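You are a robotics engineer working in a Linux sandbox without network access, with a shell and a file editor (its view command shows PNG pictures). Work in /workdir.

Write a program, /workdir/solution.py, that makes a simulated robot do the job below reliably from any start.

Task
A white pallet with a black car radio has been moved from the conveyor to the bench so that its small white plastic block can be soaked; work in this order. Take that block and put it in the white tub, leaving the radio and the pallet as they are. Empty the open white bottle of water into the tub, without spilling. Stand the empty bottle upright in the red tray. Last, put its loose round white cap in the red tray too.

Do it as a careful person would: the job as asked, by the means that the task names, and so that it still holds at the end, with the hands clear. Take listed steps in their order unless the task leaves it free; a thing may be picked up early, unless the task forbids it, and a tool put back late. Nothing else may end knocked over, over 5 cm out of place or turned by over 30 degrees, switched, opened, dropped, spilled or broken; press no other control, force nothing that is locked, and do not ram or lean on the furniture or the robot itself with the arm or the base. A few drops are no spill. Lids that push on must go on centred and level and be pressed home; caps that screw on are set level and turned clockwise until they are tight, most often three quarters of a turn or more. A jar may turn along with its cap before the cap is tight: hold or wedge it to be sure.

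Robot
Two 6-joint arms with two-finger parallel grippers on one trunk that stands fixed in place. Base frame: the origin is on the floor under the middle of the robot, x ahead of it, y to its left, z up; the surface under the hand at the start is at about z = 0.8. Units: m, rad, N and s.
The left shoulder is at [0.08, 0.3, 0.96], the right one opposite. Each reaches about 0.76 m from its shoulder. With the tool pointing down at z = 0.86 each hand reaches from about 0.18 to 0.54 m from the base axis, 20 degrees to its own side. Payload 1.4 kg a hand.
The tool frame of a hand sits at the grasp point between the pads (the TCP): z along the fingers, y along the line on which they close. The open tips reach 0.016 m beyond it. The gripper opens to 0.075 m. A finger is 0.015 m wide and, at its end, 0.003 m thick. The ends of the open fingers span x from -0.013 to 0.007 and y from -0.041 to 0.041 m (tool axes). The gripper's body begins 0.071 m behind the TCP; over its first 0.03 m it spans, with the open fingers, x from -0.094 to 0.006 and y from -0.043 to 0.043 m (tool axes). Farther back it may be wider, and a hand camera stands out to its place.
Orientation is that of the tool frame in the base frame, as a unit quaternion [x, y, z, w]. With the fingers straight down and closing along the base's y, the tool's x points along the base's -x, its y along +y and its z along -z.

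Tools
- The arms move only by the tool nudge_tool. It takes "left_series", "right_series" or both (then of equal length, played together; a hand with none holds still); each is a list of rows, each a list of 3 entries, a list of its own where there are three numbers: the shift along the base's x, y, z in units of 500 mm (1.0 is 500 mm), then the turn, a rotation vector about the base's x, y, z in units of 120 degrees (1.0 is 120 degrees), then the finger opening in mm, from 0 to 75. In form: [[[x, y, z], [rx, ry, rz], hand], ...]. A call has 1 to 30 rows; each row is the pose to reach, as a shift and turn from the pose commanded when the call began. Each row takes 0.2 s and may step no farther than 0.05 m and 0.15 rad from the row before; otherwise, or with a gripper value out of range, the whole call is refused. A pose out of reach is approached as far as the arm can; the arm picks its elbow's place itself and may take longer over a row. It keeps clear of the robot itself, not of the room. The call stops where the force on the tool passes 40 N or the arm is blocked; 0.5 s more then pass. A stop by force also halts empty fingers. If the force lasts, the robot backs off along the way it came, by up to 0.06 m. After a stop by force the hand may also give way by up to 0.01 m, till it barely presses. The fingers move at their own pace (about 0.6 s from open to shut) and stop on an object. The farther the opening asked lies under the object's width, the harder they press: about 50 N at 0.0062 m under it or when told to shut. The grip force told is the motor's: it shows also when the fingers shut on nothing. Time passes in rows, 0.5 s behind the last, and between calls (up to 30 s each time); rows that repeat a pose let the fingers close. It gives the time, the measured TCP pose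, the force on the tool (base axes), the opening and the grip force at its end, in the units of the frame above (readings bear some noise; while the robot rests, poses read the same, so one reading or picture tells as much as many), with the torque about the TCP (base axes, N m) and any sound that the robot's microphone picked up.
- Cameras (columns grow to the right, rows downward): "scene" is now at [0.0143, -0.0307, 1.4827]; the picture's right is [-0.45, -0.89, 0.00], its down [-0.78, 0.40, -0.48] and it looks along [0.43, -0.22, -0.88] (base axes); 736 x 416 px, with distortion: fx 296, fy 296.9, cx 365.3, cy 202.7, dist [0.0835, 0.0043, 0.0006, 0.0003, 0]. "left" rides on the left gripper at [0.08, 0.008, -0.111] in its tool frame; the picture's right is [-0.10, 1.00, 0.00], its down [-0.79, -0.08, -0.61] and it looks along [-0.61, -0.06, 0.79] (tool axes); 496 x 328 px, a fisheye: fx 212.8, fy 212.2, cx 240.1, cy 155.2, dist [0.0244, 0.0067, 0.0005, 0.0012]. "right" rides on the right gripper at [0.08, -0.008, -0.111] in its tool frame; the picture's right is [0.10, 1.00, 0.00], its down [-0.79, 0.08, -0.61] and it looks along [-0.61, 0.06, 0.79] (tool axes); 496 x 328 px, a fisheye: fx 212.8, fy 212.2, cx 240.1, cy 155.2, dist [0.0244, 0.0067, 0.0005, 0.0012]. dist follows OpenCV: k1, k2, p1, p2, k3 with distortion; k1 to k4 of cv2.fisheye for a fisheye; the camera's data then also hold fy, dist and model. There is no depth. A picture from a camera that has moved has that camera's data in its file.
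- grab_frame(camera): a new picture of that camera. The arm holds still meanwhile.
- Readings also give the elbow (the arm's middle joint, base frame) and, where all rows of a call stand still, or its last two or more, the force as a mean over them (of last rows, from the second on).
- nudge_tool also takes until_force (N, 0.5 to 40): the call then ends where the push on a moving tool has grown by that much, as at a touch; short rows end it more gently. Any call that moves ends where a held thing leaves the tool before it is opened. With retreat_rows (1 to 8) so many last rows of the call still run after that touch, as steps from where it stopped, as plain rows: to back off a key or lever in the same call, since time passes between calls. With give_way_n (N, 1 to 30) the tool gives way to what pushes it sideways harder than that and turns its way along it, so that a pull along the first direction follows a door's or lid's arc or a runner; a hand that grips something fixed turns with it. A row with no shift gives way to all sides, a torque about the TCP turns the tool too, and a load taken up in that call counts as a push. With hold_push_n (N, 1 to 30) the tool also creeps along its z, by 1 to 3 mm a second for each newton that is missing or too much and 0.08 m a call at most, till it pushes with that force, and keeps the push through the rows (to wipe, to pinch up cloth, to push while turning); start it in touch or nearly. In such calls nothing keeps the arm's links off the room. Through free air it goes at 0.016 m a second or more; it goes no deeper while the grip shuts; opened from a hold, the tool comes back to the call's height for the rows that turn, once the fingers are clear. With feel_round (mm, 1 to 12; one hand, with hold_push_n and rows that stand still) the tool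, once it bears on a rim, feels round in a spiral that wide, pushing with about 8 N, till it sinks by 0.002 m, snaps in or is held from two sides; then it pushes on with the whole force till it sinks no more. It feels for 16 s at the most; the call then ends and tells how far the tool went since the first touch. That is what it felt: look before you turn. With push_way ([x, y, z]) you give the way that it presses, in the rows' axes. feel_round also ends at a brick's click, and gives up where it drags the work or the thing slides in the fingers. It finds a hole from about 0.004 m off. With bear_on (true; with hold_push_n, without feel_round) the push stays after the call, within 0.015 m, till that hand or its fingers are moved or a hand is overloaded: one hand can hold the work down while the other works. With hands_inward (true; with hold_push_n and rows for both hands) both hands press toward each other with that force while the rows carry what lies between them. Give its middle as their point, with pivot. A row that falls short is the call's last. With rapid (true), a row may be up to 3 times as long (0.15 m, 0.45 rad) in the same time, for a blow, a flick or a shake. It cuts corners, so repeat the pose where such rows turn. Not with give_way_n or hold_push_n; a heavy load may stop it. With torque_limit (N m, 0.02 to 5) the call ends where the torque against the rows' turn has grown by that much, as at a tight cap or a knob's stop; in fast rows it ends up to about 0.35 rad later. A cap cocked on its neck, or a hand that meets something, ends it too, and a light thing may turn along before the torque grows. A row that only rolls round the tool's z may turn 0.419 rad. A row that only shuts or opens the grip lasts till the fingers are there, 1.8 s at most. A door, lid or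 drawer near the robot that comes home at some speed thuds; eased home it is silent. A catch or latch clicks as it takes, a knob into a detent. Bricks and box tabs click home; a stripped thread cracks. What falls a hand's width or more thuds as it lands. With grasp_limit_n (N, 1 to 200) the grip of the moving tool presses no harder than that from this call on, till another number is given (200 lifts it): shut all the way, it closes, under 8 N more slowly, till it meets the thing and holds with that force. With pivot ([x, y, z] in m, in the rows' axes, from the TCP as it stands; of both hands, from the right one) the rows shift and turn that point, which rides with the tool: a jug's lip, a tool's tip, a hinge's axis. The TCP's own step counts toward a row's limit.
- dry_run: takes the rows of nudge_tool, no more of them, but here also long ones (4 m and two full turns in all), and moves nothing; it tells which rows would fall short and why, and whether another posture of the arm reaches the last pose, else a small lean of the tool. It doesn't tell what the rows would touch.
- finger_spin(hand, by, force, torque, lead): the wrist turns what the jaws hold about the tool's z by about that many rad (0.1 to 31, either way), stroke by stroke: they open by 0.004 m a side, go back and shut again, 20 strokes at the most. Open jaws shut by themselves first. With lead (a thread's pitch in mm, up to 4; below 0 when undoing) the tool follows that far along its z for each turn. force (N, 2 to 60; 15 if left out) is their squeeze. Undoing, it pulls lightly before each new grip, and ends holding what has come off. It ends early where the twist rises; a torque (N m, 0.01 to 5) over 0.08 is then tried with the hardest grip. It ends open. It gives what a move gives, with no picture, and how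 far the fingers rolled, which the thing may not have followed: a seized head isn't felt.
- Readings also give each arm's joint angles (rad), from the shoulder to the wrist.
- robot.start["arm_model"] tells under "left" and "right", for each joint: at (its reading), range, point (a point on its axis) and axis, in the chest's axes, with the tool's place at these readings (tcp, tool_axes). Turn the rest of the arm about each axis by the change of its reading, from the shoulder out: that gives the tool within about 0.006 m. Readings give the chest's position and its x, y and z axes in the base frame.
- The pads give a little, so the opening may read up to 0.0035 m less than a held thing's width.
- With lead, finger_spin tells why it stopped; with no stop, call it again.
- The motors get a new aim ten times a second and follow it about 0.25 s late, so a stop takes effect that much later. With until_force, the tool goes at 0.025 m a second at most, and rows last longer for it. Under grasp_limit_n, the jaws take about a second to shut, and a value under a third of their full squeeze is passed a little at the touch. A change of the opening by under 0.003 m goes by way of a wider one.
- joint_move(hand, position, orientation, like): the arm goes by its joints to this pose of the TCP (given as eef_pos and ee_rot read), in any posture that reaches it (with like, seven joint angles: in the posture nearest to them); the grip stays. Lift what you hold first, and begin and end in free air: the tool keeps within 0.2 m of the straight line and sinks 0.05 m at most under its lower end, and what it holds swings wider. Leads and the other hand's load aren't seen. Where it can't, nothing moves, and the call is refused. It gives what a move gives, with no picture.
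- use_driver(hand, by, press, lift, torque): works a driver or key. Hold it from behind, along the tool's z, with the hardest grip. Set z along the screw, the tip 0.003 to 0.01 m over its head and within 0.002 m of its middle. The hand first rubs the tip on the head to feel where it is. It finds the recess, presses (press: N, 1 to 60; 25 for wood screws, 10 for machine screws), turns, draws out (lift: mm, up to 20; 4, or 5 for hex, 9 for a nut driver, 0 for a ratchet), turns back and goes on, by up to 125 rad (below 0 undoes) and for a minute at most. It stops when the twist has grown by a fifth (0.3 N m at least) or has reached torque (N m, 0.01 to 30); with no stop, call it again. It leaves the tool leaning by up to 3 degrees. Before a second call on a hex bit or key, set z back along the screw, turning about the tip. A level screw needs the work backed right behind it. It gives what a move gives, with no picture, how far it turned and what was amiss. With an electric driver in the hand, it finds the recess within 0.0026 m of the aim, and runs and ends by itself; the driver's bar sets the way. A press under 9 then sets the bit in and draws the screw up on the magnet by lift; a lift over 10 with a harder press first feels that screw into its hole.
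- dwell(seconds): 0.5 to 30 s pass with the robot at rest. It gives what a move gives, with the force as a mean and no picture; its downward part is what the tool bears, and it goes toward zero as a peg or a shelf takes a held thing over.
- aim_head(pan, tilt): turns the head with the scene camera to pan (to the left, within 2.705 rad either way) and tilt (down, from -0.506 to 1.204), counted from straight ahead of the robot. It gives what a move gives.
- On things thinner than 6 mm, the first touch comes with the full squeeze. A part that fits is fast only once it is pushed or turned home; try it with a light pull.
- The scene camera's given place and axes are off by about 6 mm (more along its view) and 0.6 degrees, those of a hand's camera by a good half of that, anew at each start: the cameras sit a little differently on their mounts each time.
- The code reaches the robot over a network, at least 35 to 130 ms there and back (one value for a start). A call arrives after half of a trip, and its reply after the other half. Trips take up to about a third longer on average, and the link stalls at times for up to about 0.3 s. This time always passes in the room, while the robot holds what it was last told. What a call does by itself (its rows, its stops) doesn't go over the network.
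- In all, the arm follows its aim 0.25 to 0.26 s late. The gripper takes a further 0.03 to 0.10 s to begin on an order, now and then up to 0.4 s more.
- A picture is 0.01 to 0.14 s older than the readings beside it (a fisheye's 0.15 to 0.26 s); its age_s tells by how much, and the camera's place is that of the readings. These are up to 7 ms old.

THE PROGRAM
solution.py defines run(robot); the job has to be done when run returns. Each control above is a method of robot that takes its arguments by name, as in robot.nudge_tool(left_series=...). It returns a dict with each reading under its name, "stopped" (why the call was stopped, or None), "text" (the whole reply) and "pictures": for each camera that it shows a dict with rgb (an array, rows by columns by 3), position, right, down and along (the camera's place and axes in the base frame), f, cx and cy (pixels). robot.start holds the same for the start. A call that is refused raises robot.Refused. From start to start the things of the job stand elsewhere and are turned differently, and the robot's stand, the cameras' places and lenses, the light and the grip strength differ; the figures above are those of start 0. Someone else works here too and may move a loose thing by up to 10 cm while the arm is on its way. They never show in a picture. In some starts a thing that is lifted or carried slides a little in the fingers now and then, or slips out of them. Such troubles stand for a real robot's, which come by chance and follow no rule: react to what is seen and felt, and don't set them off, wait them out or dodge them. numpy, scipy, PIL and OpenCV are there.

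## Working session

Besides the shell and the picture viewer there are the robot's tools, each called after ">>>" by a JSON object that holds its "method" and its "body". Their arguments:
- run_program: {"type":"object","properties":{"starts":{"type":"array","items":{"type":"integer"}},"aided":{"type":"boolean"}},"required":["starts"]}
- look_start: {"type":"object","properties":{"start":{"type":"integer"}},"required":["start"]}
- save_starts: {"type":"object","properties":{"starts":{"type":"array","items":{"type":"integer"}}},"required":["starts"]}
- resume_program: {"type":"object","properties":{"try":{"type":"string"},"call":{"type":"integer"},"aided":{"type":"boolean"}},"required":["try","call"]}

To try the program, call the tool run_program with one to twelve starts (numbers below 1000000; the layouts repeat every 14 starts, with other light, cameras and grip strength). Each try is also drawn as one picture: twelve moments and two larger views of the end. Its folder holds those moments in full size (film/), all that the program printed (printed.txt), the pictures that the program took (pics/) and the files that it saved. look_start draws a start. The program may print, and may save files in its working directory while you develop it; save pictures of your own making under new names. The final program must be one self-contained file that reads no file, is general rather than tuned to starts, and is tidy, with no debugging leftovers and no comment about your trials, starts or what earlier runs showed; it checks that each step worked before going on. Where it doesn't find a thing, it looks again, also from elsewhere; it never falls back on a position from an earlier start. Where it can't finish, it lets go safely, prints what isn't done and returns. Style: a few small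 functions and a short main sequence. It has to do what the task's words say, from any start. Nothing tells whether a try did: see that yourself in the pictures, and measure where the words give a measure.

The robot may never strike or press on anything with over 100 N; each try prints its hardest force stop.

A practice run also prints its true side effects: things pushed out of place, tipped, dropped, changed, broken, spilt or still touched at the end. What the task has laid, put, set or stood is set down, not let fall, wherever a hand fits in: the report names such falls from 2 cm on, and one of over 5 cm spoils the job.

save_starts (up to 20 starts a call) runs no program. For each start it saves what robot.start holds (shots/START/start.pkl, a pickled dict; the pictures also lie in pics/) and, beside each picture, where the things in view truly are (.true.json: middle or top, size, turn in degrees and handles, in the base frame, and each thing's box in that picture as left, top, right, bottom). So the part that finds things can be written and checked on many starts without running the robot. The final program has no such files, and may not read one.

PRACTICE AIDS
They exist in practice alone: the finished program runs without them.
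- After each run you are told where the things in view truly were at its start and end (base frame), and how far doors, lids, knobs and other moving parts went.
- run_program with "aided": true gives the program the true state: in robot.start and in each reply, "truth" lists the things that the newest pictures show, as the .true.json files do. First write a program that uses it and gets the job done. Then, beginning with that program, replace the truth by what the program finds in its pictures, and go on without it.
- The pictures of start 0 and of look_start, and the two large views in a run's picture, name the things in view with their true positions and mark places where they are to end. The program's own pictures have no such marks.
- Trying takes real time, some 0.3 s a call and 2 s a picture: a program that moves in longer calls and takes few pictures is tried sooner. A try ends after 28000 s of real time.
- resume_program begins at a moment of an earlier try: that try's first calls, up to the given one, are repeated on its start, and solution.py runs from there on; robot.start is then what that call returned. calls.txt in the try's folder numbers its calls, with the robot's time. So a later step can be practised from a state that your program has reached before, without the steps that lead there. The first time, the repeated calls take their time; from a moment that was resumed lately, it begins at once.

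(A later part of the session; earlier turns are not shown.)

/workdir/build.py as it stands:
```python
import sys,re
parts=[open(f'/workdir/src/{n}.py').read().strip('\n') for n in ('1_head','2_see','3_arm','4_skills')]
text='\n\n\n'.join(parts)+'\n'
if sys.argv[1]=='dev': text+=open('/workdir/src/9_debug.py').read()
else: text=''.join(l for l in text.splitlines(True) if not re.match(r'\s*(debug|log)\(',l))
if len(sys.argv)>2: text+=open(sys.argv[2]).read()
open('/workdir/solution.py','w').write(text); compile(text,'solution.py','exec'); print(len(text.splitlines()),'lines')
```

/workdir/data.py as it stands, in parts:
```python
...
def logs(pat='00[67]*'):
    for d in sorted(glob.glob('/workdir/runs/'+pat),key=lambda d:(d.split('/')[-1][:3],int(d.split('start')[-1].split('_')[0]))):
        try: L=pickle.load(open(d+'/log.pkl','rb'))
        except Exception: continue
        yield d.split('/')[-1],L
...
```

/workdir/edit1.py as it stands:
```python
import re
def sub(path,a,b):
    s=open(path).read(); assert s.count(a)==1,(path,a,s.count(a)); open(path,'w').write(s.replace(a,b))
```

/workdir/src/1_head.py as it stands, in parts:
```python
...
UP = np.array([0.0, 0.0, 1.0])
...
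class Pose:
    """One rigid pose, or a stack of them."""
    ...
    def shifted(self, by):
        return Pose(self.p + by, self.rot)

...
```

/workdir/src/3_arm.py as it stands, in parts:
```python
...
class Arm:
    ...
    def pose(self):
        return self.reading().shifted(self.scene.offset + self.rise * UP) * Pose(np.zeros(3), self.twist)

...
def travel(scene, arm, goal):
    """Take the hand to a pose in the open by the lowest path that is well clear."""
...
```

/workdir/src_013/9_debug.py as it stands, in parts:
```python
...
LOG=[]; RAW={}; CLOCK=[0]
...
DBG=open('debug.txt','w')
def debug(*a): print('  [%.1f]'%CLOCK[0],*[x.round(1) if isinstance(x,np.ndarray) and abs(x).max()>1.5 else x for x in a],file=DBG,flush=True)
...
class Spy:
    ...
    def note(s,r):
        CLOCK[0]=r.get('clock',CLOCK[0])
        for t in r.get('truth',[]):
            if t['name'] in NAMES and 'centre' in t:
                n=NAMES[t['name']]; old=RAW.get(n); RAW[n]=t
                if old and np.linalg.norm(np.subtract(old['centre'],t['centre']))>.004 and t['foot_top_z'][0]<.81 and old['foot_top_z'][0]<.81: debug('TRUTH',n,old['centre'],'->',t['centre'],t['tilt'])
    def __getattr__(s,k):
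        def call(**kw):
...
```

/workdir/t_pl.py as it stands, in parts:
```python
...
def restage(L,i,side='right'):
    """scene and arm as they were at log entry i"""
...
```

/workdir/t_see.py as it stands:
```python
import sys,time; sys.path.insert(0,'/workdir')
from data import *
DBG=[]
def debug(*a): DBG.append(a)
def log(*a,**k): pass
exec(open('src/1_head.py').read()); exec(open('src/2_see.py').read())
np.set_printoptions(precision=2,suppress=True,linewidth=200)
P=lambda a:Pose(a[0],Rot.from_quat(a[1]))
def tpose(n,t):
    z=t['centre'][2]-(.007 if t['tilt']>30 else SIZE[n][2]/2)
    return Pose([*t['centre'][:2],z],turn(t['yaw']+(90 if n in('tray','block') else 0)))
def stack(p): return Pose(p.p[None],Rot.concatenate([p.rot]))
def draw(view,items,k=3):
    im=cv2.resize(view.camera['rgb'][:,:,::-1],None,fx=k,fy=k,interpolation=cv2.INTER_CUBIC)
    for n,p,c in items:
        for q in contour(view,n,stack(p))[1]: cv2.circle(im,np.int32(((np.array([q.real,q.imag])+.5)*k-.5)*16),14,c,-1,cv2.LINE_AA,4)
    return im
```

```bash
cd /workdir && python3 - <<'EOF'
import json
for t in json.load(open('shots/0/pics/000_scene.true.json'))['things']: print({k:v for k,v in t.items() if k!='box'})
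EOF
cat > t_tr.py <<'EOF'
exec(open('t_pl.py').read().split('if __name__')[0])
for n,L in logs('013_start28'):
    i=[i for i,l in enumerate(L) if l['tag']=='released'][0]
    S,B=restage(L,i,'left'); B.at=B.at.shifted(.064*UP); 
    B.pose=lambda:B.at.shifted(S.offset+B.rise*UP)*Pose(np.zeros(3),B.twist)
    B.reach=lambda g,**k:print('  reach',g.p)
    print(B.pose().p); travel(S,B,B.parking); print(DBG[-1])
EOF
OMP_NUM_THREADS=1 python3 t_tr.py; ls runs/013_start28/film
```

```text
{'name': 'small white edge block', 'centre': [0.472, 0.142, 0.809], 'size': [0.05, 0.026, 0.018], 'yaw': -90.0, 'tilt': 0, 'foot_top_z': [0.8, 0.818]}
{'name': 'sponge tub', 'centre': [0.584, -0.073, 0.82], 'size': [0.13, 0.09, 0.04], 'yaw': 178.0, 'tilt': 0, 'foot_top_z': [0.8, 0.84]}
{'name': 'rinse water bottle', 'centre': [0.562, -0.177, 0.874], 'size': [0.06, 0.06, 0.148], 'yaw': 12.0, 'tilt': 0, 'foot_top_z': [0.8, 0.948]}
{'name': 'reject tray', 'top': [0.405, -0.222, 0.804], 'size': [0.104, 0.154], 'yaw': 58.0}
{'name': 'lid', 'centre': [0.4, 0.01, 0.808], 'size': [0.03, 0.03, 0.016], 'yaw': -90.0, 'tilt': 0, 'foot_top_z': [0.8, 0.816]}
{'name': 'reject tray', 'centre': [0.405, -0.222, 0.827], 'size': [0.11, 0.16, 0.055], 'yaw': 58.0, 'tilt': 0, 'foot_top_z': [0.8, 0.855]}
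{'name': 'radio volume knob', 'centre': [0.52, 0.248, 0.855], 'handles': [[0.519, 0.248, 0.855]], 'moves': 'turns', 'axis': [0.99, 0.0, -0.14], 'pivot': [0.526, 0.248, 0.854], 'now': 0.0, 'shut_open': [0.0, 270.0]}
{'name': 'radio mute key', 'centre': [0.532, 0.256, 0.888], 'handles': [[0.529, 0.256, 0.888]], 'moves': 'slides', 'axis': [0.98, -0.11, -0.14], 'now': -0.0, 'shut_open': [0.0, 0.001]}
{'name': 'radio aux key', 'centre': [0.534, 0.256, 0.904], 'handles': [[0.532, 0.256, 0.904]], 'moves': 'slides', 'axis': [0.98, -0.11, -0.14], 'now': -0.0, 'shut_open': [0.0, 0.001]}
{'name': 'radio test key', 'centre': [0.53, 0.237, 0.888], 'handles': [[0.528, 0.237, 0.888]], 'moves': 'slides', 'axis': [0.99, -0.09, -0.14], 'now': -0.0, 'shut_open': [0.0, 0.001]}
{'name': 'radio fm key', 'centre': [0.536, 0.256, 0.92], 'handles': [[0.534, 0.256, 0.92]], 'moves': 'slides', 'axis': [0.98, -0.11, -0.14], 'now': -0.0, 'shut_open': [0.0, 0.001]}
{'name': 'radio disc key', 'centre': [0.532, 0.237, 0.904], 'handles': [[0.53, 0.237, 0.904]], 'moves': 'slides', 'axis': [0.99, -0.09, -0.14], 'now': -0.0, 'shut_open': [0.0, 0.001]}
{'name': 'radio am key', 'centre': [0.534, 0.237, 0.92], 'handles': [[0.532, 0.237, 0.92]], 'moves': 'slides', 'axis': [0.99, -0.09, -0.14], 'now': -0.0, 'shut_open': [0.0, 0.001]}
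{'name': 'radio lower left soft key', 'centre': [0.527, 0.211, 0.881], 'handles': [[0.525, 0.211, 0.881]], 'moves': 'slides', 'axis': [0.99, -0.06, -0.14], 'now': -0.0, 'shut_open': [0.0, 0.001]}
{'name': 'radio power key', 'centre': [0.538, 0.246, 0.936], 'handles': [[0.535, 0.246, 0.936]], 'moves': 'slides', 'axis': [0.99, -0.1, -0.14], 'now': -0.0, 'shut_open': [0.0, 0.001]}
{'name': 'radio upper left soft key', 'centre': [0.53, 0.211, 0.902], 'handles': [[0.528, 0.211, 0.902]], 'moves': 'slides', 'axis': [0.99, -0.06, -0.14], 'now': -0.0, 'shut_open': [0.0, 0.001]}
[ 0.575 -0.063  0.896]
  reach [ 0.52  -0.063  1.   ]
  reach [0.404 0.261 1.026]
  reach [0.3  0.55 1.05]
('travel', array([0.016, 0.016, 0.05 ]), array([0.404, 0.261, 1.026]))
00_0s.png
01_19s.png
02_47s.png
03_63s.png
04_84s.png
05_101s.png
06_126s.png
07_144s.png
08_163s.png
09_197s.png
10_232s.png
11_252s.png
```

View /workdir/runs/013_start28/film.png

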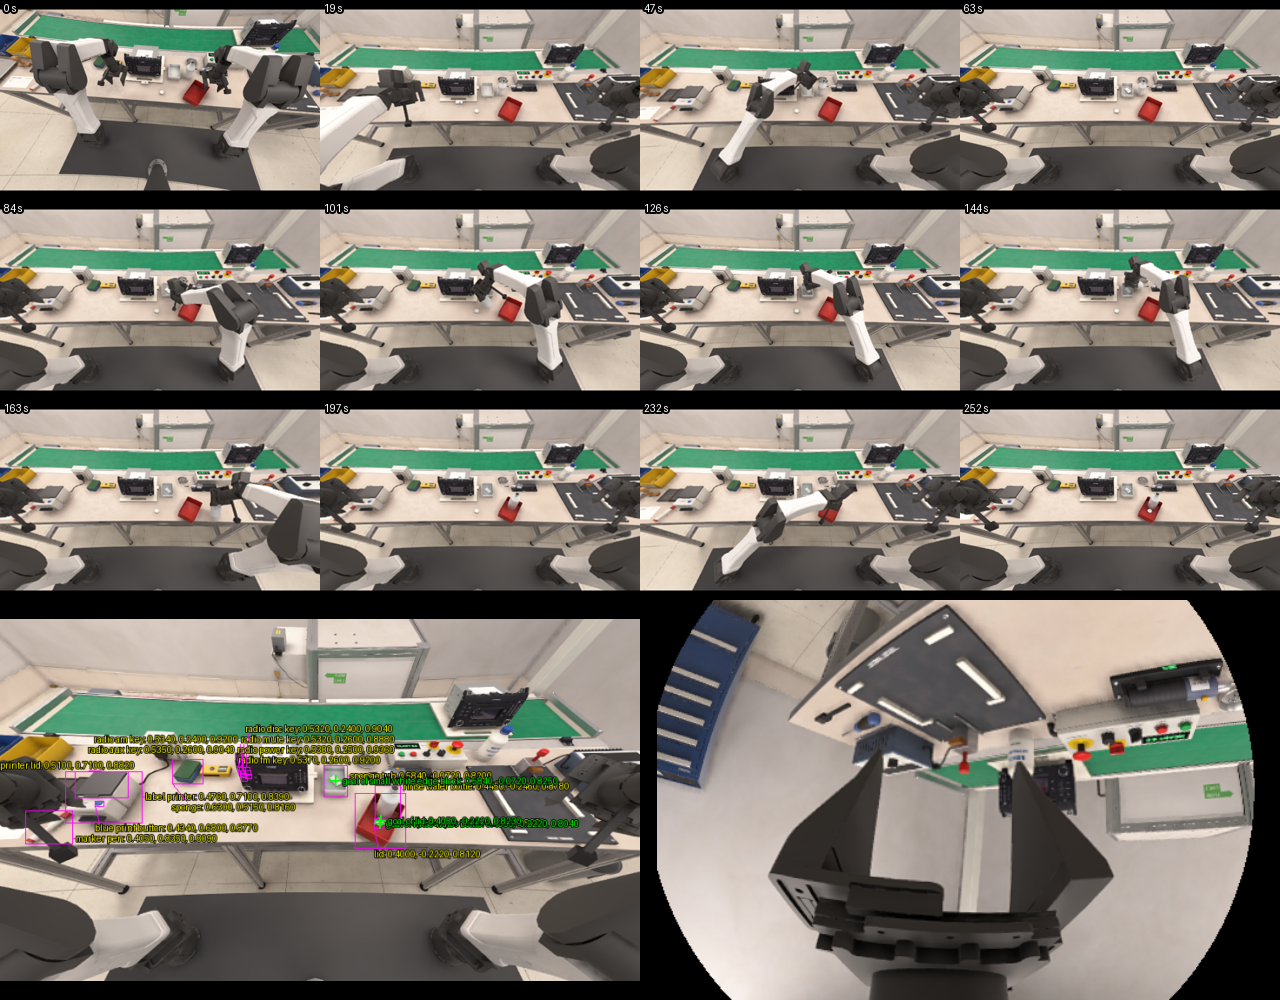

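```bash
cd /workdir && cat > e.py <<'EOF'
from edit1 import sub
sub('src/9_debug.py','''        for t in r.get('truth',[]):
''','''        for t in r.get('truth',[]):
            if t['name'] in('radio power key','radio volume knob'):
                old=RAD.setdefault(t['name'],t['centre'])
                if np.linalg.norm(np.subtract(old,t['centre']))>.0016: debug('TRUTH','radio',old,'->',t['centre'],0); RAD[t['name']]=t['centre']
''')
sub('src/9_debug.py','LOG=[];','RAD={}; LOG=[];')
EOF
python3 e.py; python3 build.py dev
```

```text
985 lines
```

>>> {"method": "run_program", "body": {"starts": [56,59,53,52,54,63], "aided": true}}

```text
start 56: the program ran to its end; ended at 305 s after 152 calls; force stops 0; side effects: none; picture: runs/014_start56/film.png
truly, at the start (base frame, m): small white edge block middle [0.472, 0.142, 0.809], turned -90.0 degrees; sponge tub middle [0.584, -0.073, 0.82], turned 178.0 degrees; rinse water bottle middle [0.562, -0.177, 0.874], turned 12.0 degrees; reject tray top [0.405, -0.222, 0.804], turned 58.0 degrees; lid middle [0.4, 0.01, 0.808], turned -90.0 degrees; reject tray middle [0.405, -0.222, 0.827], turned 58.0 degrees; radio volume knob middle [0.52, 0.248, 0.855], turned to 0.0 degrees (shut 0.0, open 270.0); radio mute key middle [0.532, 0.256, 0.888], slid to -0.0 (shut 0.0, open 0.001); radio aux key middle [0.534, 0.256, 0.904], slid to -0.0 (shut 0.0, open 0.001); radio test key middle [0.53, 0.237, 0.888], slid to -0.0 (shut 0.0, open 0.001); radio fm key middle [0.536, 0.256, 0.92], slid to -0.0 (shut 0.0, open 0.001); radio disc key middle [0.532, 0.237, 0.904], slid to -0.0 (shut 0.0, open 0.001); radio am key middle [0.534, 0.237, 0.92], slid to -0.0 (shut 0.0, open 0.001); radio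 lower left soft key middle [0.527, 0.211, 0.881], slid to -0.0 (shut 0.0, open 0.001); radio power key middle [0.538, 0.246, 0.936], slid to -0.0 (shut 0.0, open 0.001); radio upper left soft key middle [0.53, 0.211, 0.902], slid to -0.0 (shut 0.0, open 0.001)
truly, at the end (base frame, m): sponge tub middle [0.584, -0.073, 0.82], turned 178.0 degrees; rinse water bottle middle [0.431, -0.238, 0.878], turned 130.0 degrees; reject tray top [0.405, -0.222, 0.804], turned 58.0 degrees; lid middle [0.382, -0.218, 0.812], turned -24.0 degrees; reject tray middle [0.405, -0.222, 0.827], turned 58.0 degrees; blue print button middle [0.434, 0.68, 0.877], slid to -0.0 (shut 0.0, open 0.002); printer lid middle [0.51, 0.71, 0.882], turned to -0.0 degrees (shut 0.0, open 110.0); label printer middle [0.476, 0.71, 0.839], turned -90.0 degrees; radio fm key middle [0.536, 0.256, 0.92], slid to -0.0 (shut 0.0, open 0.001); marker pen middle [0.405, 0.835, 0.809], turned -20.0 degrees; radio power key middle [0.538, 0.246, 0.936], slid to -0.0 (shut 0.0, open 0.001); radio aux key middle [0.534, 0.256, 0.904], slid to -0.0 (shut 0.0, open 0.001); radio mute key middle [0.532, 0.256, 0.888], slid to -0.0 (shut 0.0, open 0.001); radio am key middle [0.534, 0.237, 0.92], slid to -0.0 (shut 0.0, open 0.001); sponge middle [0.63, 0.515, 0.816]; radio disc key middle [0.532, 0.237, 0.904], slid to -0.0 (shut 0.0, open 0.001)
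truly, parts that move: radio volume knob turns from 0 (shut) to 270 (open) degrees: 0 at the start, 0 to 0 on the way, 0 at the end; radio mute key slides from 0 (shut) to 1 (open) mm: -0 at the start, -0 to -0 on the way, -0 at the end; radio aux key slides from 0 (shut) to 1 (open) mm: -0 at the start, -0 to -0 on the way, -0 at the end; radio test key slides from 0 (shut) to 1 (open) mm: -0 at the start, -0 to -0 on the way, -0 at the end; radio fm key slides from 0 (shut) to 1 (open) mm: -0 at the start, -0 to -0 on the way, -0 at the end; radio disc key slides from 0 (shut) to 1 (open) mm: -0 at the start, -0 to -0 on the way, -0 at the end; radio am key slides from 0 (shut) to 1 (open) mm: -0 at the start, -0 to -0 on the way, -0 at the end; radio lower left soft key slides from 0 (shut) to 1 (open) mm: -0 at the start, -0 to -0 on the way, -0 at the end
the cap is not in the fingers
Done.

start 59: the program ran to its end; ended at 258 s after 140 calls; force stops 0; side effects: spilled 9 ml or g; something was spilt; picture: runs/014_start59/film.png
truly, at the start (base frame, m): small white edge block middle [0.504, 0.151, 0.809], turned 93.0 degrees; sponge tub middle [0.585, -0.072, 0.82], turned -172.0 degrees; rinse water bottle middle [0.622, -0.205, 0.874], turned -9.0 degrees; reject tray top [0.507, -0.288, 0.804], turned 180.0 degrees; lid middle [0.45, 0.01, 0.808], turned -90.0 degrees; reject tray middle [0.507, -0.288, 0.827], turned 180.0 degrees; radio volume knob middle [0.57, 0.248, 0.855], turned to 0.0 degrees (shut 0.0, open 270.0); radio mute key middle [0.582, 0.256, 0.888], slid to -0.0 (shut 0.0, open 0.001); radio aux key middle [0.584, 0.256, 0.904], slid to -0.0 (shut 0.0, open 0.001); radio test key middle [0.58, 0.237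, 0.888], slid to -0.0 (shut 0.0, open 0.001); radio disc key middle [0.582, 0.237, 0.904], slid to -0.0 (shut 0.0, open 0.001); radio fm key middle [0.586, 0.256, 0.92], slid to -0.0 (shut 0.0, open 0.001); radio lower left soft key middle [0.577, 0.211, 0.881], slid to -0.0 (shut 0.0, open 0.001); radio am key middle [0.584, 0.237, 0.92], slid to -0.0 (shut 0.0, open 0.001); radio upper left soft key middle [0.58, 0.211, 0.902], slid to -0.0 (shut 0.0, open 0.001); radio power key middle [0.588, 0.246, 0.936], slid to -0.0 (shut 0.0, open 0.001)
truly, at the end (base frame, m): sponge tub middle [0.585, -0.072, 0.82], turned -172.0 degrees; rinse water bottle middle [0.52, -0.249, 0.878], turned -80.0 degrees; reject tray top [0.507, -0.288, 0.804], turned 180.0 degrees; lid middle [0.527, -0.309, 0.812], turned -3.0 degrees; reject tray middle [0.507, -0.288, 0.827], turned 180.0 degrees; blue print button middle [0.484, 0.68, 0.877], slid to -0.0 (shut 0.0, open 0.002); label printer middle [0.526, 0.71, 0.839], turned -90.0 degrees; printer lid middle [0.56, 0.71, 0.882], turned to -0.0 degrees (shut 0.0, open 110.0); marker pen middle [0.455, 0.835, 0.809], turned -20.0 degrees; radio fm key middle [0.586, 0.256, 0.92], slid to -0.0 (shut 0.0, open 0.001); radio power key middle [0.588, 0.246, 0.936], slid to -0.0 (shut 0.0, open 0.001); radio aux key middle [0.584, 0.256, 0.904], slid to -0.0 (shut 0.0, open 0.001); radio mute key middle [0.582, 0.256, 0.888], slid to -0.0 (shut 0.0, open 0.001); radio am key middle [0.584, 0.237, 0.92], slid to -0.0 (shut 0.0, open 0.001)
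truly, parts that move: radio volume knob turns from 0 (shut) to 270 (open) degrees: 0 at the start, 0 to 0 on the way, 0 at the end; radio mute key slides from 0 (shut) to 1 (open) mm: -0 at the start, -0 to -0 on the way, -0 at the end; radio aux key slides from 0 (shut) to 1 (open) mm: -0 at the start, -0 to -0 on the way, -0 at the end; radio test key slides from 0 (shut) to 1 (open) mm: -0 at the start, -0 to -0 on the way, -0 at the end; radio disc key slides from 0 (shut) to 1 (open) mm: -0 at the start, -0 to -0 on the way, -0 at the end; radio fm key slides from 0 (shut) to 1 (open) mm: -0 at the start, -0 to -0 on the way, -0 at the end; radio lower left soft key slides from 0 (shut) to 1 (open) mm: -0 at the start, -0 to -0 on the way, -0 at the end; radio am key slides from 0 (shut) to 1 (open) mm: -0 at the start, -0 to -0 on the way, -0 at the end
Done.

start 53: the program ran to its end; ended at 267 s after 148 calls; force stops 0; side effects: none; picture: runs/014_start53/film.png
truly, at the start (base frame, m): small white edge block middle [0.522, 0.192, 0.809], turned -90.0 degrees; sponge tub middle [0.57, -0.03, 0.82], turned 0.0 degrees; rinse water bottle middle [0.696, -0.045, 0.874], turned 45.0 degrees; reject tray top [0.489, -0.266, 0.804], turned 17.0 degrees; lid middle [0.45, 0.06, 0.808], turned -90.0 degrees; reject tray middle [0.489, -0.266, 0.827], turned 17.0 degrees; radio volume knob middle [0.57, 0.298, 0.855], turned to 0.0 degrees (shut 0.0, open 270.0); radio test key middle [0.58, 0.287, 0.888], slid to -0.0 (shut 0.0, open 0.001); radio lower left soft key middle [0.577, 0.261, 0.881], slid to -0.0 (shut 0.0, open 0.001); radio mute key middle [0.582, 0.306, 0.888], slid to -0.0 (shut 0.0, open 0.001); radio disc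 key middle [0.582, 0.287, 0.904], slid to -0.0 (shut 0.0, open 0.001); radio upper left soft key middle [0.58, 0.261, 0.902], slid to -0.0 (shut 0.0, open 0.001); radio aux key middle [0.584, 0.306, 0.904], slid to -0.0 (shut 0.0, open 0.001); radio am key middle [0.584, 0.287, 0.92], slid to -0.0 (shut 0.0, open 0.001); radio fm key middle [0.586, 0.306, 0.92], slid to -0.0 (shut 0.0, open 0.001); radio back key middle [0.571, 0.226, 0.844], slid to -0.0 (shut 0.0, open 0.001)
truly, at the end (base frame, m): small white edge block middle [0.565, -0.034, 0.813], turned -167.0 degrees; sponge tub middle [0.547, -0.028, 0.82], turned -4.0 degrees; rinse water bottle middle [0.512, -0.299, 0.878], turned 41.0 degrees; reject tray top [0.489, -0.266, 0.804], turned 17.0 degrees; lid middle [0.492, -0.248, 0.812], turned -139.0 degrees; reject tray middle [0.489, -0.266, 0.827], turned 17.0 degrees; label printer middle [0.526, 0.76, 0.839], turned -90.0 degrees; printer lid middle [0.56, 0.76, 0.882], turned to -0.0 degrees (shut 0.0, open 110.0); radio fm key middle [0.586, 0.306, 0.92], slid to -0.0 (shut 0.0, open 0.001); radio power key middle [0.588, 0.296, 0.936], slid to -0.0 (shut 0.0, open 0.001); radio aux key middle [0.584, 0.306, 0.904], slid to -0.0 (shut 0.0, open 0.001); radio mute key middle [0.582, 0.306, 0.888], slid to -0.0 (shut 0.0, open 0.001); radio am key middle [0.584, 0.287, 0.92], slid to -0.0 (shut 0.0, open 0.001); radio disc key middle [0.582, 0.287, 0.904], slid to -0.0 (shut 0.0, open 0.001); radio test key middle [0.58, 0.287, 0.888], slid to -0.0 (shut 0.0, open 0.001); radio volume knob middle [0.57, 0.298, 0.855], turned to 0.0 degrees (shut 0.0, open 270.0)
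truly, parts that move: radio volume knob turns from 0 (shut) to 270 (open) degrees: 0 at the start, 0 to 0 on the way, 0 at the end; radio test key slides from 0 (shut) to 1 (open) mm: -0 at the start, -0 to -0 on the way, -0 at the end; radio lower left soft key slides from 0 (shut) to 1 (open) mm: -0 at the start, -0 to -0 on the way, -0 at the end; radio mute key slides from 0 (shut) to 1 (open) mm: -0 at the start, -0 to -0 on the way, -0 at the end; radio disc key slides from 0 (shut) to 1 (open) mm: -0 at the start, -0 to -0 on the way, -0 at the end; radio upper left soft key slides from 0 (shut) to 1 (open) mm: -0 at the start, -0 to -0 on the way, -0 at the end; radio aux key slides from 0 (shut) to 1 (open) mm: -0 at the start, -0 to -0 on the way, -0 at the end; radio am key slides from 0 (shut) to 1 (open) mm: -0 at the start, -0 to -0 on the way, -0 at the end
Done.

start 52: the program ran to its end; ended at 320 s after 166 calls; force stops 0; side effects: none; picture: runs/014_start52/film.png
truly, at the start (base frame, m): small white edge block middle [0.472, 0.292, 0.809], turned -90.0 degrees; sponge tub middle [0.427, 0.07, 0.82], turned 4.0 degrees; rinse water bottle middle [0.678, 0.04, 0.874], turned 1.0 degrees; reject tray top [0.456, -0.181, 0.804], turned 105.0 degrees; lid middle [0.4, 0.16, 0.808], turned -90.0 degrees; reject tray middle [0.456, -0.181, 0.827], turned 105.0 degrees; electric screwdriver middle [0.617, -0.207, 0.831], turned -90.0 degrees; screwdriver direction slider middle [0.617, -0.17, 0.853], slid to 0.0 (shut 0.0, open 0.009); radio volume knob middle [0.52, 0.398, 0.855], turned to 0.0 degrees (shut 0.0, open 270.0); radio mute key middle [0.532, 0.406, 0.888], slid to -0.0 (shut 0.0, open 0.001); radio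 aux key middle [0.534, 0.406, 0.904], slid to -0.0 (shut 0.0, open 0.001); radio fm key middle [0.536, 0.406, 0.92], slid to -0.0 (shut 0.0, open 0.001); radio test key middle [0.53, 0.387, 0.888], slid to -0.0 (shut 0.0, open 0.001); radio disc key middle [0.532, 0.387, 0.904], slid to -0.0 (shut 0.0, open 0.001); radio power key middle [0.538, 0.396, 0.936], slid to -0.0 (shut 0.0, open 0.001); radio am key middle [0.534, 0.387, 0.92], slid to -0.0 (shut 0.0, open 0.001)
truly, at the end (base frame, m): sponge tub middle [0.427, 0.07, 0.82], turned 4.0 degrees; rinse water bottle middle [0.503, -0.17, 0.878], turned -4.0 degrees; reject tray top [0.458, -0.181, 0.804], turned 105.0 degrees; lid middle [0.444, -0.179, 0.812], turned -83.0 degrees; reject tray middle [0.458, -0.181, 0.827], turned 105.0 degrees; radio power key middle [0.538, 0.396, 0.936], slid to -0.0 (shut 0.0, open 0.001); radio fm key middle [0.536, 0.406, 0.92], slid to -0.0 (shut 0.0, open 0.001); radio aux key middle [0.534, 0.406, 0.904], slid to -0.0 (shut 0.0, open 0.001); radio am key middle [0.534, 0.387, 0.92], slid to -0.0 (shut 0.0, open 0.001); radio mute key middle [0.532, 0.406, 0.888], slid to -0.0 (shut 0.0, open 0.001); radio disc key middle [0.532, 0.387, 0.904], slid to -0.0 (shut 0.0, open 0.001); radio test key middle [0.53, 0.387, 0.888], slid to -0.0 (shut 0.0, open 0.001); radio upper left soft key middle [0.53, 0.361, 0.902], slid to -0.0 (shut 0.0, open 0.001); radio volume knob middle [0.52, 0.398, 0.855], turned to 0.0 degrees (shut 0.0, open 270.0); radio lower left soft key middle [0.527, 0.361, 0.881], slid to -0.0 (shut 0.0, open 0.001); radio back key middle [0.521, 0.326, 0.844], slid to -0.0 (shut 0.0, open 0.001)
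truly, parts that move: screwdriver direction slider slides from 0 (shut) to 9 (open) mm: 0 at the start, 0 to 0 on the way, 0 at the end; radio volume knob turns from 0 (shut) to 270 (open) degrees: 0 at the start, 0 to 0 on the way, 0 at the end; radio mute key slides from 0 (shut) to 1 (open) mm: -0 at the start, -0 to -0 on the way, -0 at the end; radio aux key slides from 0 (shut) to 1 (open) mm: -0 at the start, -0 to -0 on the way, -0 at the end; radio fm key slides from 0 (shut) to 1 (open) mm: -0 at the start, -0 to -0 on the way, -0 at the end; radio test key slides from 0 (shut) to 1 (open) mm: -0 at the start, -0 to -0 on the way, -0 at the end; radio disc key slides from 0 (shut) to 1 (open) mm: -0 at the start, -0 to -0 on the way, -0 at the end; radio power key slides from 0 (shut) to 1 (open) mm: -0 at the start, -0 to -0 on the way, -0 at the end
the block is not where it was
the block is not in the fingers
Done.

start 54: the program ran to its end; ended at 422 s after 207 calls; force stops 0; side effects: water bottle tipped; picture: runs/014_start54/film.png
truly, at the start (base frame, m): small white edge block middle [0.472, 0.192, 0.809], turned -90.0 degrees; sponge tub middle [0.494, -0.045, 0.82], turned 178.0 degrees; rinse water bottle middle [0.68, -0.056, 0.874], turned 162.0 degrees; reject tray top [0.413, -0.249, 0.804], turned -14.0 degrees; lid middle [0.4, 0.06, 0.808], turned -90.0 degrees; reject tray middle [0.413, -0.249, 0.827], turned -14.0 degrees; radio volume knob middle [0.52, 0.298, 0.855], turned to 0.0 degrees (shut 0.0, open 270.0); radio test key middle [0.53, 0.287, 0.888], slid to -0.0 (shut 0.0, open 0.001); radio lower left soft key middle [0.527, 0.261, 0.881], slid to -0.0 (shut 0.0, open 0.001); radio upper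 left soft key middle [0.53, 0.261, 0.902], slid to -0.0 (shut 0.0, open 0.001); radio am key middle [0.534, 0.287, 0.92], slid to -0.0 (shut 0.0, open 0.001); radio back key middle [0.521, 0.226, 0.844], slid to -0.0 (shut 0.0, open 0.001); radio power key middle [0.538, 0.296, 0.936], slid to -0.0 (shut 0.0, open 0.001); radio seek key middle [0.52, 0.2, 0.844], slid to -0.0 (shut 0.0, open 0.001); radio tone key middle [0.521, 0.174, 0.844], slid to -0.0 (shut 0.0, open 0.001); radio lower right soft key middle [0.527, 0.138, 0.881], slid to -0.0 (shut 0.0, open 0.001)
truly, at the end (base frame, m): small white edge block middle [0.503, -0.056, 0.811], turned -167.0 degrees; sponge tub middle [0.494, -0.045, 0.82], turned 178.0 degrees; rinse water bottle middle [0.394, -0.245, 0.834], turned 162.0 degrees; lid middle [0.4, 0.06, 0.808], turned -90.0 degrees; reject tray middle [0.412, -0.251, 0.827], turned -14.0 degrees; printer lid middle [0.51, 0.76, 0.882], turned to -0.0 degrees (shut 0.0, open 110.0); label printer middle [0.476, 0.76, 0.839], turned -90.0 degrees; radio fm key middle [0.536, 0.306, 0.92], slid to -0.0 (shut 0.0, open 0.001); radio power key middle [0.538, 0.296, 0.936], slid to -0.0 (shut 0.0, open 0.001); radio aux key middle [0.534, 0.306, 0.904], slid to -0.0 (shut 0.0, open 0.001); radio mute key middle [0.532, 0.306, 0.888], slid to -0.0 (shut 0.0, open 0.001); radio am key middle [0.534, 0.287, 0.92], slid to -0.0 (shut 0.0, open 0.001); radio disc key middle [0.532, 0.287, 0.904], slid to -0.0 (shut 0.0, open 0.001); radio test key middle [0.53, 0.287, 0.888], slid to -0.0 (shut 0.0, open 0.001); radio volume knob middle [0.52, 0.298, 0.855], turned to 0.0 degrees (shut 0.0, open 270.0); radio upper left soft key middle [0.53, 0.261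, 0.902], slid to -0.0 (shut 0.0, open 0.001)
truly, parts that move: radio volume knob turns from 0 (shut) to 270 (open) degrees: 0 at the start, 0 to 0 on the way, 0 at the end; radio test key slides from 0 (shut) to 1 (open) mm: -0 at the start, -0 to -0 on the way, -0 at the end; radio lower left soft key slides from 0 (shut) to 1 (open) mm: -0 at the start, -0 to -0 on the way, -0 at the end; radio upper left soft key slides from 0 (shut) to 1 (open) mm: -0 at the start, -0 to -0 on the way, -0 at the end; radio am key slides from 0 (shut) to 1 (open) mm: -0 at the start, -0 to -0 on the way, -0 at the end; radio back key slides from 0 (shut) to 1 (open) mm: -0 at the start, -0 to -0 on the way, -0 at the end; radio power key slides from 0 (shut) to 1 (open) mm: -0 at the start, -0 to -0 on the way, -0 at the end; radio seek key slides from 0 (shut) to 1 (open) mm: -0 at the start, -0 to -0 on the way, -0 at the end
the bottle is not where it was
the bottle is not where it was
the bottle is not where it was
the bottle is not where it was
the bottle is not where it was
the bottle is not where it was
the bottle is not where it was
the bottle is not where it was
the bottle is not where it was
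Not done: put the block in the tub; stand the bottle in the tray; put the cap in the tray

start 63: the program ran to its end; ended at 242 s after 133 calls; force stops 0; side effects: none; picture: runs/014_start63/film.png
truly, at the start (base frame, m): small white edge block middle [0.472, 0.142, 0.809], turned -90.0 degrees; sponge tub middle [0.515, -0.066, 0.82], turned -177.0 degrees; rinse water bottle middle [0.558, -0.188, 0.874], turned -48.0 degrees; reject tray top [0.475, -0.348, 0.804], turned -155.0 degrees; lid middle [0.4, 0.01, 0.808], turned -90.0 degrees; reject tray middle [0.475, -0.348, 0.827], turned -155.0 degrees; radio volume knob middle [0.52, 0.248, 0.855], turned to 0.0 degrees (shut 0.0, open 270.0); radio mute key middle [0.532, 0.256, 0.888], slid to -0.0 (shut 0.0, open 0.001); radio aux key middle [0.534, 0.256, 0.904], slid to -0.0 (shut 0.0, open 0.001); radio test key middle [0.53, 0.237, 0.888], slid to -0.0 (shut 0.0, open 0.001); radio fm key middle [0.536, 0.256, 0.92], slid to -0.0 (shut 0.0, open 0.001); radio disc key middle [0.532, 0.237, 0.904], slid to -0.0 (shut 0.0, open 0.001); radio am key middle [0.534, 0.237, 0.92], slid to -0.0 (shut 0.0, open 0.001); radio lower left soft key middle [0.527, 0.211, 0.881], slid to -0.0 (shut 0.0, open 0.001); radio power key middle [0.538, 0.246, 0.936], slid to -0.0 (shut 0.0, open 0.001); radio upper left soft key middle [0.53, 0.211, 0.902], slid to -0.0 (shut 0.0, open 0.001)
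truly, at the end (base frame, m): small white edge block middle [0.522, -0.064, 0.811], turned -150.0 degrees; sponge tub middle [0.515, -0.066, 0.82], turned -177.0 degrees; rinse water bottle middle [0.484, -0.381, 0.878], turned 28.0 degrees; reject tray top [0.475, -0.348, 0.804], turned -155.0 degrees; lid middle [0.455, -0.33, 0.812], turned -140.0 degrees; reject tray middle [0.475, -0.348, 0.827], turned -155.0 degrees; blue print button middle [0.434, 0.68, 0.877], slid to -0.0 (shut 0.0, open 0.002); printer lid middle [0.51, 0.71, 0.882], turned to -0.0 degrees (shut 0.0, open 110.0); label printer middle [0.476, 0.71, 0.839], turned -90.0 degrees; marker pen middle [0.405, 0.835, 0.809], turned -20.0 degrees; radio fm key middle [0.536, 0.256, 0.92], slid to -0.0 (shut 0.0, open 0.001); sponge middle [0.63, 0.515, 0.816]; radio power key middle [0.538, 0.246, 0.936], slid to -0.0 (shut 0.0, open 0.001); radio aux key middle [0.534, 0.256, 0.904], slid to -0.0 (shut 0.0, open 0.001); radio mute key middle [0.532, 0.256, 0.888], slid to -0.0 (shut 0.0, open 0.001); radio am key middle [0.534, 0.237, 0.92], slid to -0.0 (shut 0.0, open 0.001)
truly, parts that move: radio volume knob turns from 0 (shut) to 270 (open) degrees: 0 at the start, 0 to 0 on the way, 0 at the end; radio mute key slides from 0 (shut) to 1 (open) mm: -0 at the start, -0 to -0 on the way, -0 at the end; radio aux key slides from 0 (shut) to 1 (open) mm: -0 at the start, -0 to -0 on the way, -0 at the end; radio test key slides from 0 (shut) to 1 (open) mm: -0 at the start, -0 to -0 on the way, -0 at the end; radio fm key slides from 0 (shut) to 1 (open) mm: -0 at the start, -0 to -0 on the way, -0 at the end; radio disc key slides from 0 (shut) to 1 (open) mm: -0 at the start, -0 to -0 on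 the way, -0 at the end; radio am key slides from 0 (shut) to 1 (open) mm: -0 at the start, -0 to -0 on the way, -0 at the end; radio lower left soft key slides from 0 (shut) to 1 (open) mm: -0 at the start, -0 to -0 on the way, -0 at the end
Done.
```

```bash
cd /workdir && python3 rep.py '014*' | sed 's/hand out of reach[^}]*}/OOR}/g' | cut -c1-700
```

```text
014_start52 s0.03 
  7.8 take block l m-0.002 h0 l42 blo1.32/10 blo1.4/0 <block moved -66,-39,0 t0> blo0.63/12 **27.4 the block is not where it was** s0.03 
  37.4 take block l m0.025 h-2 l36 blo1.43/1 blo1.43/2 cl-1,2,-2 w49.5 <block moved -6,-1,0 t0> {61.5 'stopped in row 4 (left hand): the held thing left the tool; the commanded pose is now the measure} **61.5 the block is not in the fingers** s0.03 
  69.5 take block l m0.025 h10 l36 blo1.49/1 blo1.34/2 cl-1,-1,-2 w49.5 rel m0.023 h-85 l27 (h1.02/0) tub1.03/9 (h1.32/-3) tub1.13/0 foot-0,-0,-0 s0.13 
  124.3 take bottle r m0.028 h30 l62 bot0.72/7 bot0.84/4 bot0.88/5 cl1,1,1 w59.2 (h1.02/2) tub0.94/3 pour 140,-15 r0.022 (h0.97/-1) entry0.24/25 s0.30 (h0.77/-8) tra1.19/18 (h0.91/-2) tra1.25/1 foot-0,1,0 (h1.12/-2) entry1.05/6 <bottle moved 11,0,-4 t4> foot5,2,8 s0.31 
  261.7 take cap l m0.028 h-80 l36 cap1.21/10 cap1.17/1 cap1.1/2 cl-1,0,-2 w28.6 rel m0.005 h-77 l41 (h1.07/1) tra1.29/9 (h1.09/3) tra1.33/4 foot0,-1,8 s0.31
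014_start53 s-0.05 
  8.2 take block l m0.001 h1 l45 blo1.36/13 blo1.41/3 blo1.37/2 cl1,1,-1 w49.3 rel m0.014 h-68 l41 (h0.92/-12) tub1.09/10 (h0.94/-1) tub1.13/4 foot-1,-0,-3 <block moved -4,-2,-4 t0> s0.06 
  67.5 take bottle r m0.027 h50 l62 bot0.78/17 bot0.82/3 bot0.91/5 bot0.85/2 cl-1,1,-8 w59.2 {99.0 'right OOR} {100.2 'right OOR} {100.9 'right OOR} <bottle moved -1,0,-11 t9> {101.7 'right OOR} <block moved -15,0,0 t0> <tub moved -23,2,0 t0> (h1.09/2) tub0.96/26 (h1.08/1) tub0.9/5 pour 120,-25 r0.025 (h1.08/-0) entry0.55/15 s0.19 (h1.18/0) tra1.3/25 (h1.09/-1) tra1.35/3 foot1,-0,-0 (h0.37/18) entry0.9/6 foot4,1,7 s0.18 
  212.8 take cap r m0.026 h-15 l36 cap1.14/12 cap1.16/2 cap1.2/1 <cap moved -1,-4,0 t0> cl1,-3,-1 w28.5 rel m0.009 h-66 l47 (h0.44/9) tra1.35/5 foot-0,-1,-0 <cap moved -7,-3,0 t0> s0.19
014_start54 s0.01 
  8.1 take block l m-0.0 h0 l45 blo1.36/7 blo1.36/2 cl1,1,-1 w49.4 rel m0.019 h-76 l34 (h1.23/-0) tub1.1/16 (h1.17/0) tub1.09/3 foot1,-0,1 s0.12 
  63.9 take bottle r m0.021 h45 l59 bot0.69/19 bot0.73/4 bot0.85/4 bot0.94/1 cl-0,0,1 w58.8 {95.9 'right OOR} {97.0 'right OOR} {97.7 'right OOR} (h0.93/0) tub1.13/6 pour 130,-15 r0.016 (h1.09/-2) entry0.54/17 s0.28 (h1.05/1) tra1.21/15 (h1.05/0) tra1.26/3 foot1,0,0 (h0.47/25) entry0.95/19 foot2,1,5 <bottle moved -26,-33,-44 t90> s0.29 
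  197.3 take bottle r m0.03 h10 l62 bot0.4/63 **210.0 the bottle is not where it was** s0.28 
  221.0 take bottle r m0.03 h10 l62 bot0.29/65 **234.9 the bottle is not where it was** s0.28 
  246.2 take bottle r m0.03 h10 l62 bot0.25/31 **260.5 the bottle is not where it was** s0.28 
  271.8 take bottle r m0.03 h10 l62 bot0.31/65 **286.0 the bottle is not where it was** s0.28 
  297.2 take bottle r m0.03 h10 l62 bot0.27/31 **311.3 the bottle is not where it was** s0.28 
  322.5 take bottle r m0.03 h10 l62 bot0.3/64 **336.6 the bottle is not where it was** s0.28 
  347.8 take bottle r m0.03 h10 l62 bot0.3/60 **361.8 the bottle is not where it was** s0.28 
  372.9 take bottle r m0.03 h10 l62 bot0.3/67 **386.6 the bottle is not where it was** s0.29 
  397.6 take bottle r m0.03 h10 l62 bot0.29/65 **411.2 the bottle is not where it was** s0.29
014_start56 s-0.19 
  8.0 take block l m0.004 h-1 l45 blo1.36/1 blo1.41/2 cl-1,1,-1 w49.6 rel m0.006 h-52 l46 T0.010 (h1.2/-1) tub1.05/5 foot0,1,-0 s-0.07 
  63.5 take bottle r m0.029 h-30 l62 bot0.49/5 bot0.77/4 bot0.78/4 cl-0,1,-2 w58.2 (h0.98/-1) tub0.97/16 (h0.97/0) tub1.0/1 pour 110,-35 r0.027 (h1.03/0) entry0.64/14 s0.04 (h1.06/-2) tra1.38/8 (h1.1/-1) tra1.37/2 foot-1,1,0 (h0.71/5) entry1.04/10 foot1,0,6 s0.04 
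  206.4 take cap l m0.028 h-95 l36 cap1.14/6 cap1.07/1 cl-0,-1,-1 w28.4 rel m0.007 h-36 l45 {238.2 'heard: thud', 'stopped in row 6 (left hand): the held thing left the tool; the commanded pose is } **238.2 the cap is not in the fingers** s0.04 
  248.7 take cap l m0.028 h-80 l36 cap1.15/4 cap1.06/3 cl0,-1,1 w28.4 rel m0.008 h-37 l44 (h0.67/1) tra1.34/7 foot1,-0,1 s0.04
014_start59 s0.04 
  8.1 take block l m0.015 h3 l45 blo1.18/9 blo1.16/2 blo0.93/5 cl2,0,-1 w49.3 rel m0.012 h-58 l47 (h0.8/3) tub1.12/5 foot1,-0,1 s0.16 
  62.4 take bottle r m0.016 h45 l56 bot0.58/12 bot0.61/6 bot0.62/6 bot0.73/2 cl1,0,1 w58.7 (h1.02/-1) tub1.17/9 (h1.07/-0) tub1.17/5 pour -170,-75 r0.022 (h0.77/1) entry0.99/8 s0.32 (h0.96/-1) tra1.35/13 (h1.03/2) tra1.34/2 foot-1,0,-1 (h1.05/0) entry1.22/13 foot5,0,8 <bottle moved -8,3,-2 t0> s0.32 
  203.6 take cap r m0.028 h-10 l36 cap1.13/6 cap1.09/2 cl1,3,1 w28.3 rel m0.008 h79 l46 (h0.79/-0) tra1.24/21 (h0.89/0) tra1.32/1 foot0,0,2 s0.32
014_start63 s-0.04 
  8.1 take block l m0.002 h-1 l45 blo1.34/7 blo1.17/3 cl0,2,-1 w49.5 rel m0.017 h-68 l35 (h0.78/-0) tub1.04/4 foot-1,0,5 s0.08 
  59.9 take bottle r m0.03 h-15 l62 bot0.68/7 bot0.72/1 bot0.76/2 cl2,1,-0 w59.1 (h0.96/-1) tub0.95/11 (h0.93/-0) tub0.96/1 pour 120,-15 r0.025 (h0.97/2) entry0.52/22 s0.23 (h1.0/1) tra1.28/10 (h1.05/0) tra1.28/3 foot0,0,0 (h0.88/-1) entry1.02/9 <bottle moved 3,-3,-7 t7> foot-0,1,8 <bottle moved -3,-8,-2 t0> s0.23 
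  193.9 take cap r m0.028 h-20 l36 cap1.08/10 cap1.09/2 cap1.13/1 cl1,-2,-2 w28.5 rel m0.008 h-71 l46 (h0.52/19) tra1.22/7 foot-0,1,-0 s0.23
```

```bash
cd /workdir && cat t_show.py; python3 t_show.py 014_start54; python3 t_show.py 014_start59; python3 t_show.py 014_start53
```

```text
exec(open('t_see.py').read())
run=sys.argv[1]; idx=sys.argv[2:]
for n,L in logs(run):
    if not idx: print(n,[(i,l['tag'],l['name'],round(l['clock'])) for i,l in enumerate(L)]); continue
    H=[]
    for i in map(int,idx):
        l=L[i]; v=View(l['pic']); items=[(l['name'],P(l[k]),c) for k,c in(('expected',(0,0,255)),('seen',(0,255,0))) if l[k]]
        im=draw(v,items,1) if l["pic"]["model"]=="fisheye" else cv2.resize(l["pic"]["rgb"][110:274,244:492,::-1],(496,328),interpolation=cv2.INTER_CUBIC)
        H.append(label(im,f"{i} {l['tag']} {l['name']} {l['clock']:.0f} {l['score'] or 0:.2f}"))
    tile(H,min(3,len(H)))
014_start54 [(0, 'survey', None, 8), (1, 'sight', 'block', 22), (2, 'sight', 'block', 25), (3, 'final', 'block', 30), (4, 'sight', 'tub', 41), (5, 'sight', 'tub', 45), (6, 'released', None, 53), (7, 'survey', None, 64), (8, 'sight', 'bottle', 78), (9, 'sight', 'bottle', 81), (10, 'sight', 'bottle', 84), (11, 'sight', 'bottle', 87), (12, 'final', 'bottle', 91), (13, 'sight', 'tub', 104), (14, 'sight', 'tub', 117), (15, 'pouring', None, 129), (16, 'pouring', None, 137), (17, 'survey', None, 154), (18, 'sight', 'tray', 165), (19, 'sight', 'tray', 169), (20, 'sight', 'tray', 184), (21, 'released', None, 190), (22, 'survey', None, 197), (23, 'sight', 'bottle', 210), (24, 'released', None, 213), (25, 'survey', None, 221), (26, 'sight', 'bottle', 235), (27, 'released', None, 238), (28, 'survey', None, 246), (29, 'sight', 'bottle', 260), (30, 'released', None, 264), (31, 'survey',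 None, 272), (32, 'sight', 'bottle', 286), (33, 'released', None, 289), (34, 'survey', None, 297), (35, 'sight', 'bottle', 311), (36, 'released', None, 314), (37, 'survey', None, 322), (38, 'sight', 'bottle', 337), (39, 'released', None, 340), (40, 'survey', None, 348), (41, 'sight', 'bottle', 362), (42, 'released', None, 365), (43, 'survey', None, 373), (44, 'sight', 'bottle', 387), (45, 'released', None, 390), (46, 'survey', None, 398), (47, 'sight', 'bottle', 411), (48, 'released', None, 414), (49, 'survey', None, 422)]
014_start59 [(0, 'survey', None, 8), (1, 'sight', 'block', 22), (2, 'sight', 'block', 24), (3, 'sight', 'block', 27), (4, 'final', 'block', 32), (5, 'sight', 'tub', 44), (6, 'released', None, 52), (7, 'survey', None, 62), (8, 'sight', 'bottle', 76), (9, 'sight', 'bottle', 80), (10, 'sight', 'bottle', 83), (11, 'sight', 'bottle', 86), (12, 'final', 'bottle', 90), (13, 'sight', 'tub', 103), (14, 'sight', 'tub', 108), (15, 'sight', 'tub', 123), (16, 'pouring', None, 135), (17, 'pouring', None, 143), (18, 'survey', None, 162), (19, 'sight', 'tray', 172), (20, 'sight', 'tray', 176), (21, 'sight', 'tray', 189), (22, 'released', None, 196), (23, 'survey', None, 204), (24, 'sight', 'cap', 218), (25, 'sight', 'cap', 220), (26, 'final', 'cap', 223), (27, 'sight', 'tray', 236), (28, 'sight', 'tray', 240), (29, 'released', None, 247), (30, 'survey', None, 258)]
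014_start53 [(0, 'survey', None, 8), (1, 'sight', 'block', 22), (2, 'sight', 'block', 25), (3, 'sight', 'block', 27), (4, 'final', 'block', 32), (5, 'sight', 'tub', 45), (6, 'sight', 'tub', 49), (7, 'released', None, 56), (8, 'survey', None, 68), (9, 'sight', 'bottle', 82), (10, 'sight', 'bottle', 84), (11, 'sight', 'bottle', 88), (12, 'sight', 'bottle', 91), (13, 'final', 'bottle', 95), (14, 'sight', 'tub', 111), (15, 'sight', 'tub', 116), (16, 'sight', 'tub', 125), (17, 'pouring', None, 136), (18, 'pouring', None, 145), (19, 'survey', None, 164), (20, 'sight', 'tray', 175), (21, 'sight', 'tray', 179), (22, 'sight', 'tray', 195), (23, 'released', None, 204), (24, 'survey', None, 213), (25, 'sight', 'cap', 228), (26, 'sight', 'cap', 231), (27, 'sight', 'cap', 233), (28, 'final', 'cap', 238), (29, 'sight', 'tray', 250), (30, 'released', None, 258), (31, 'survey', None, 267)]
```

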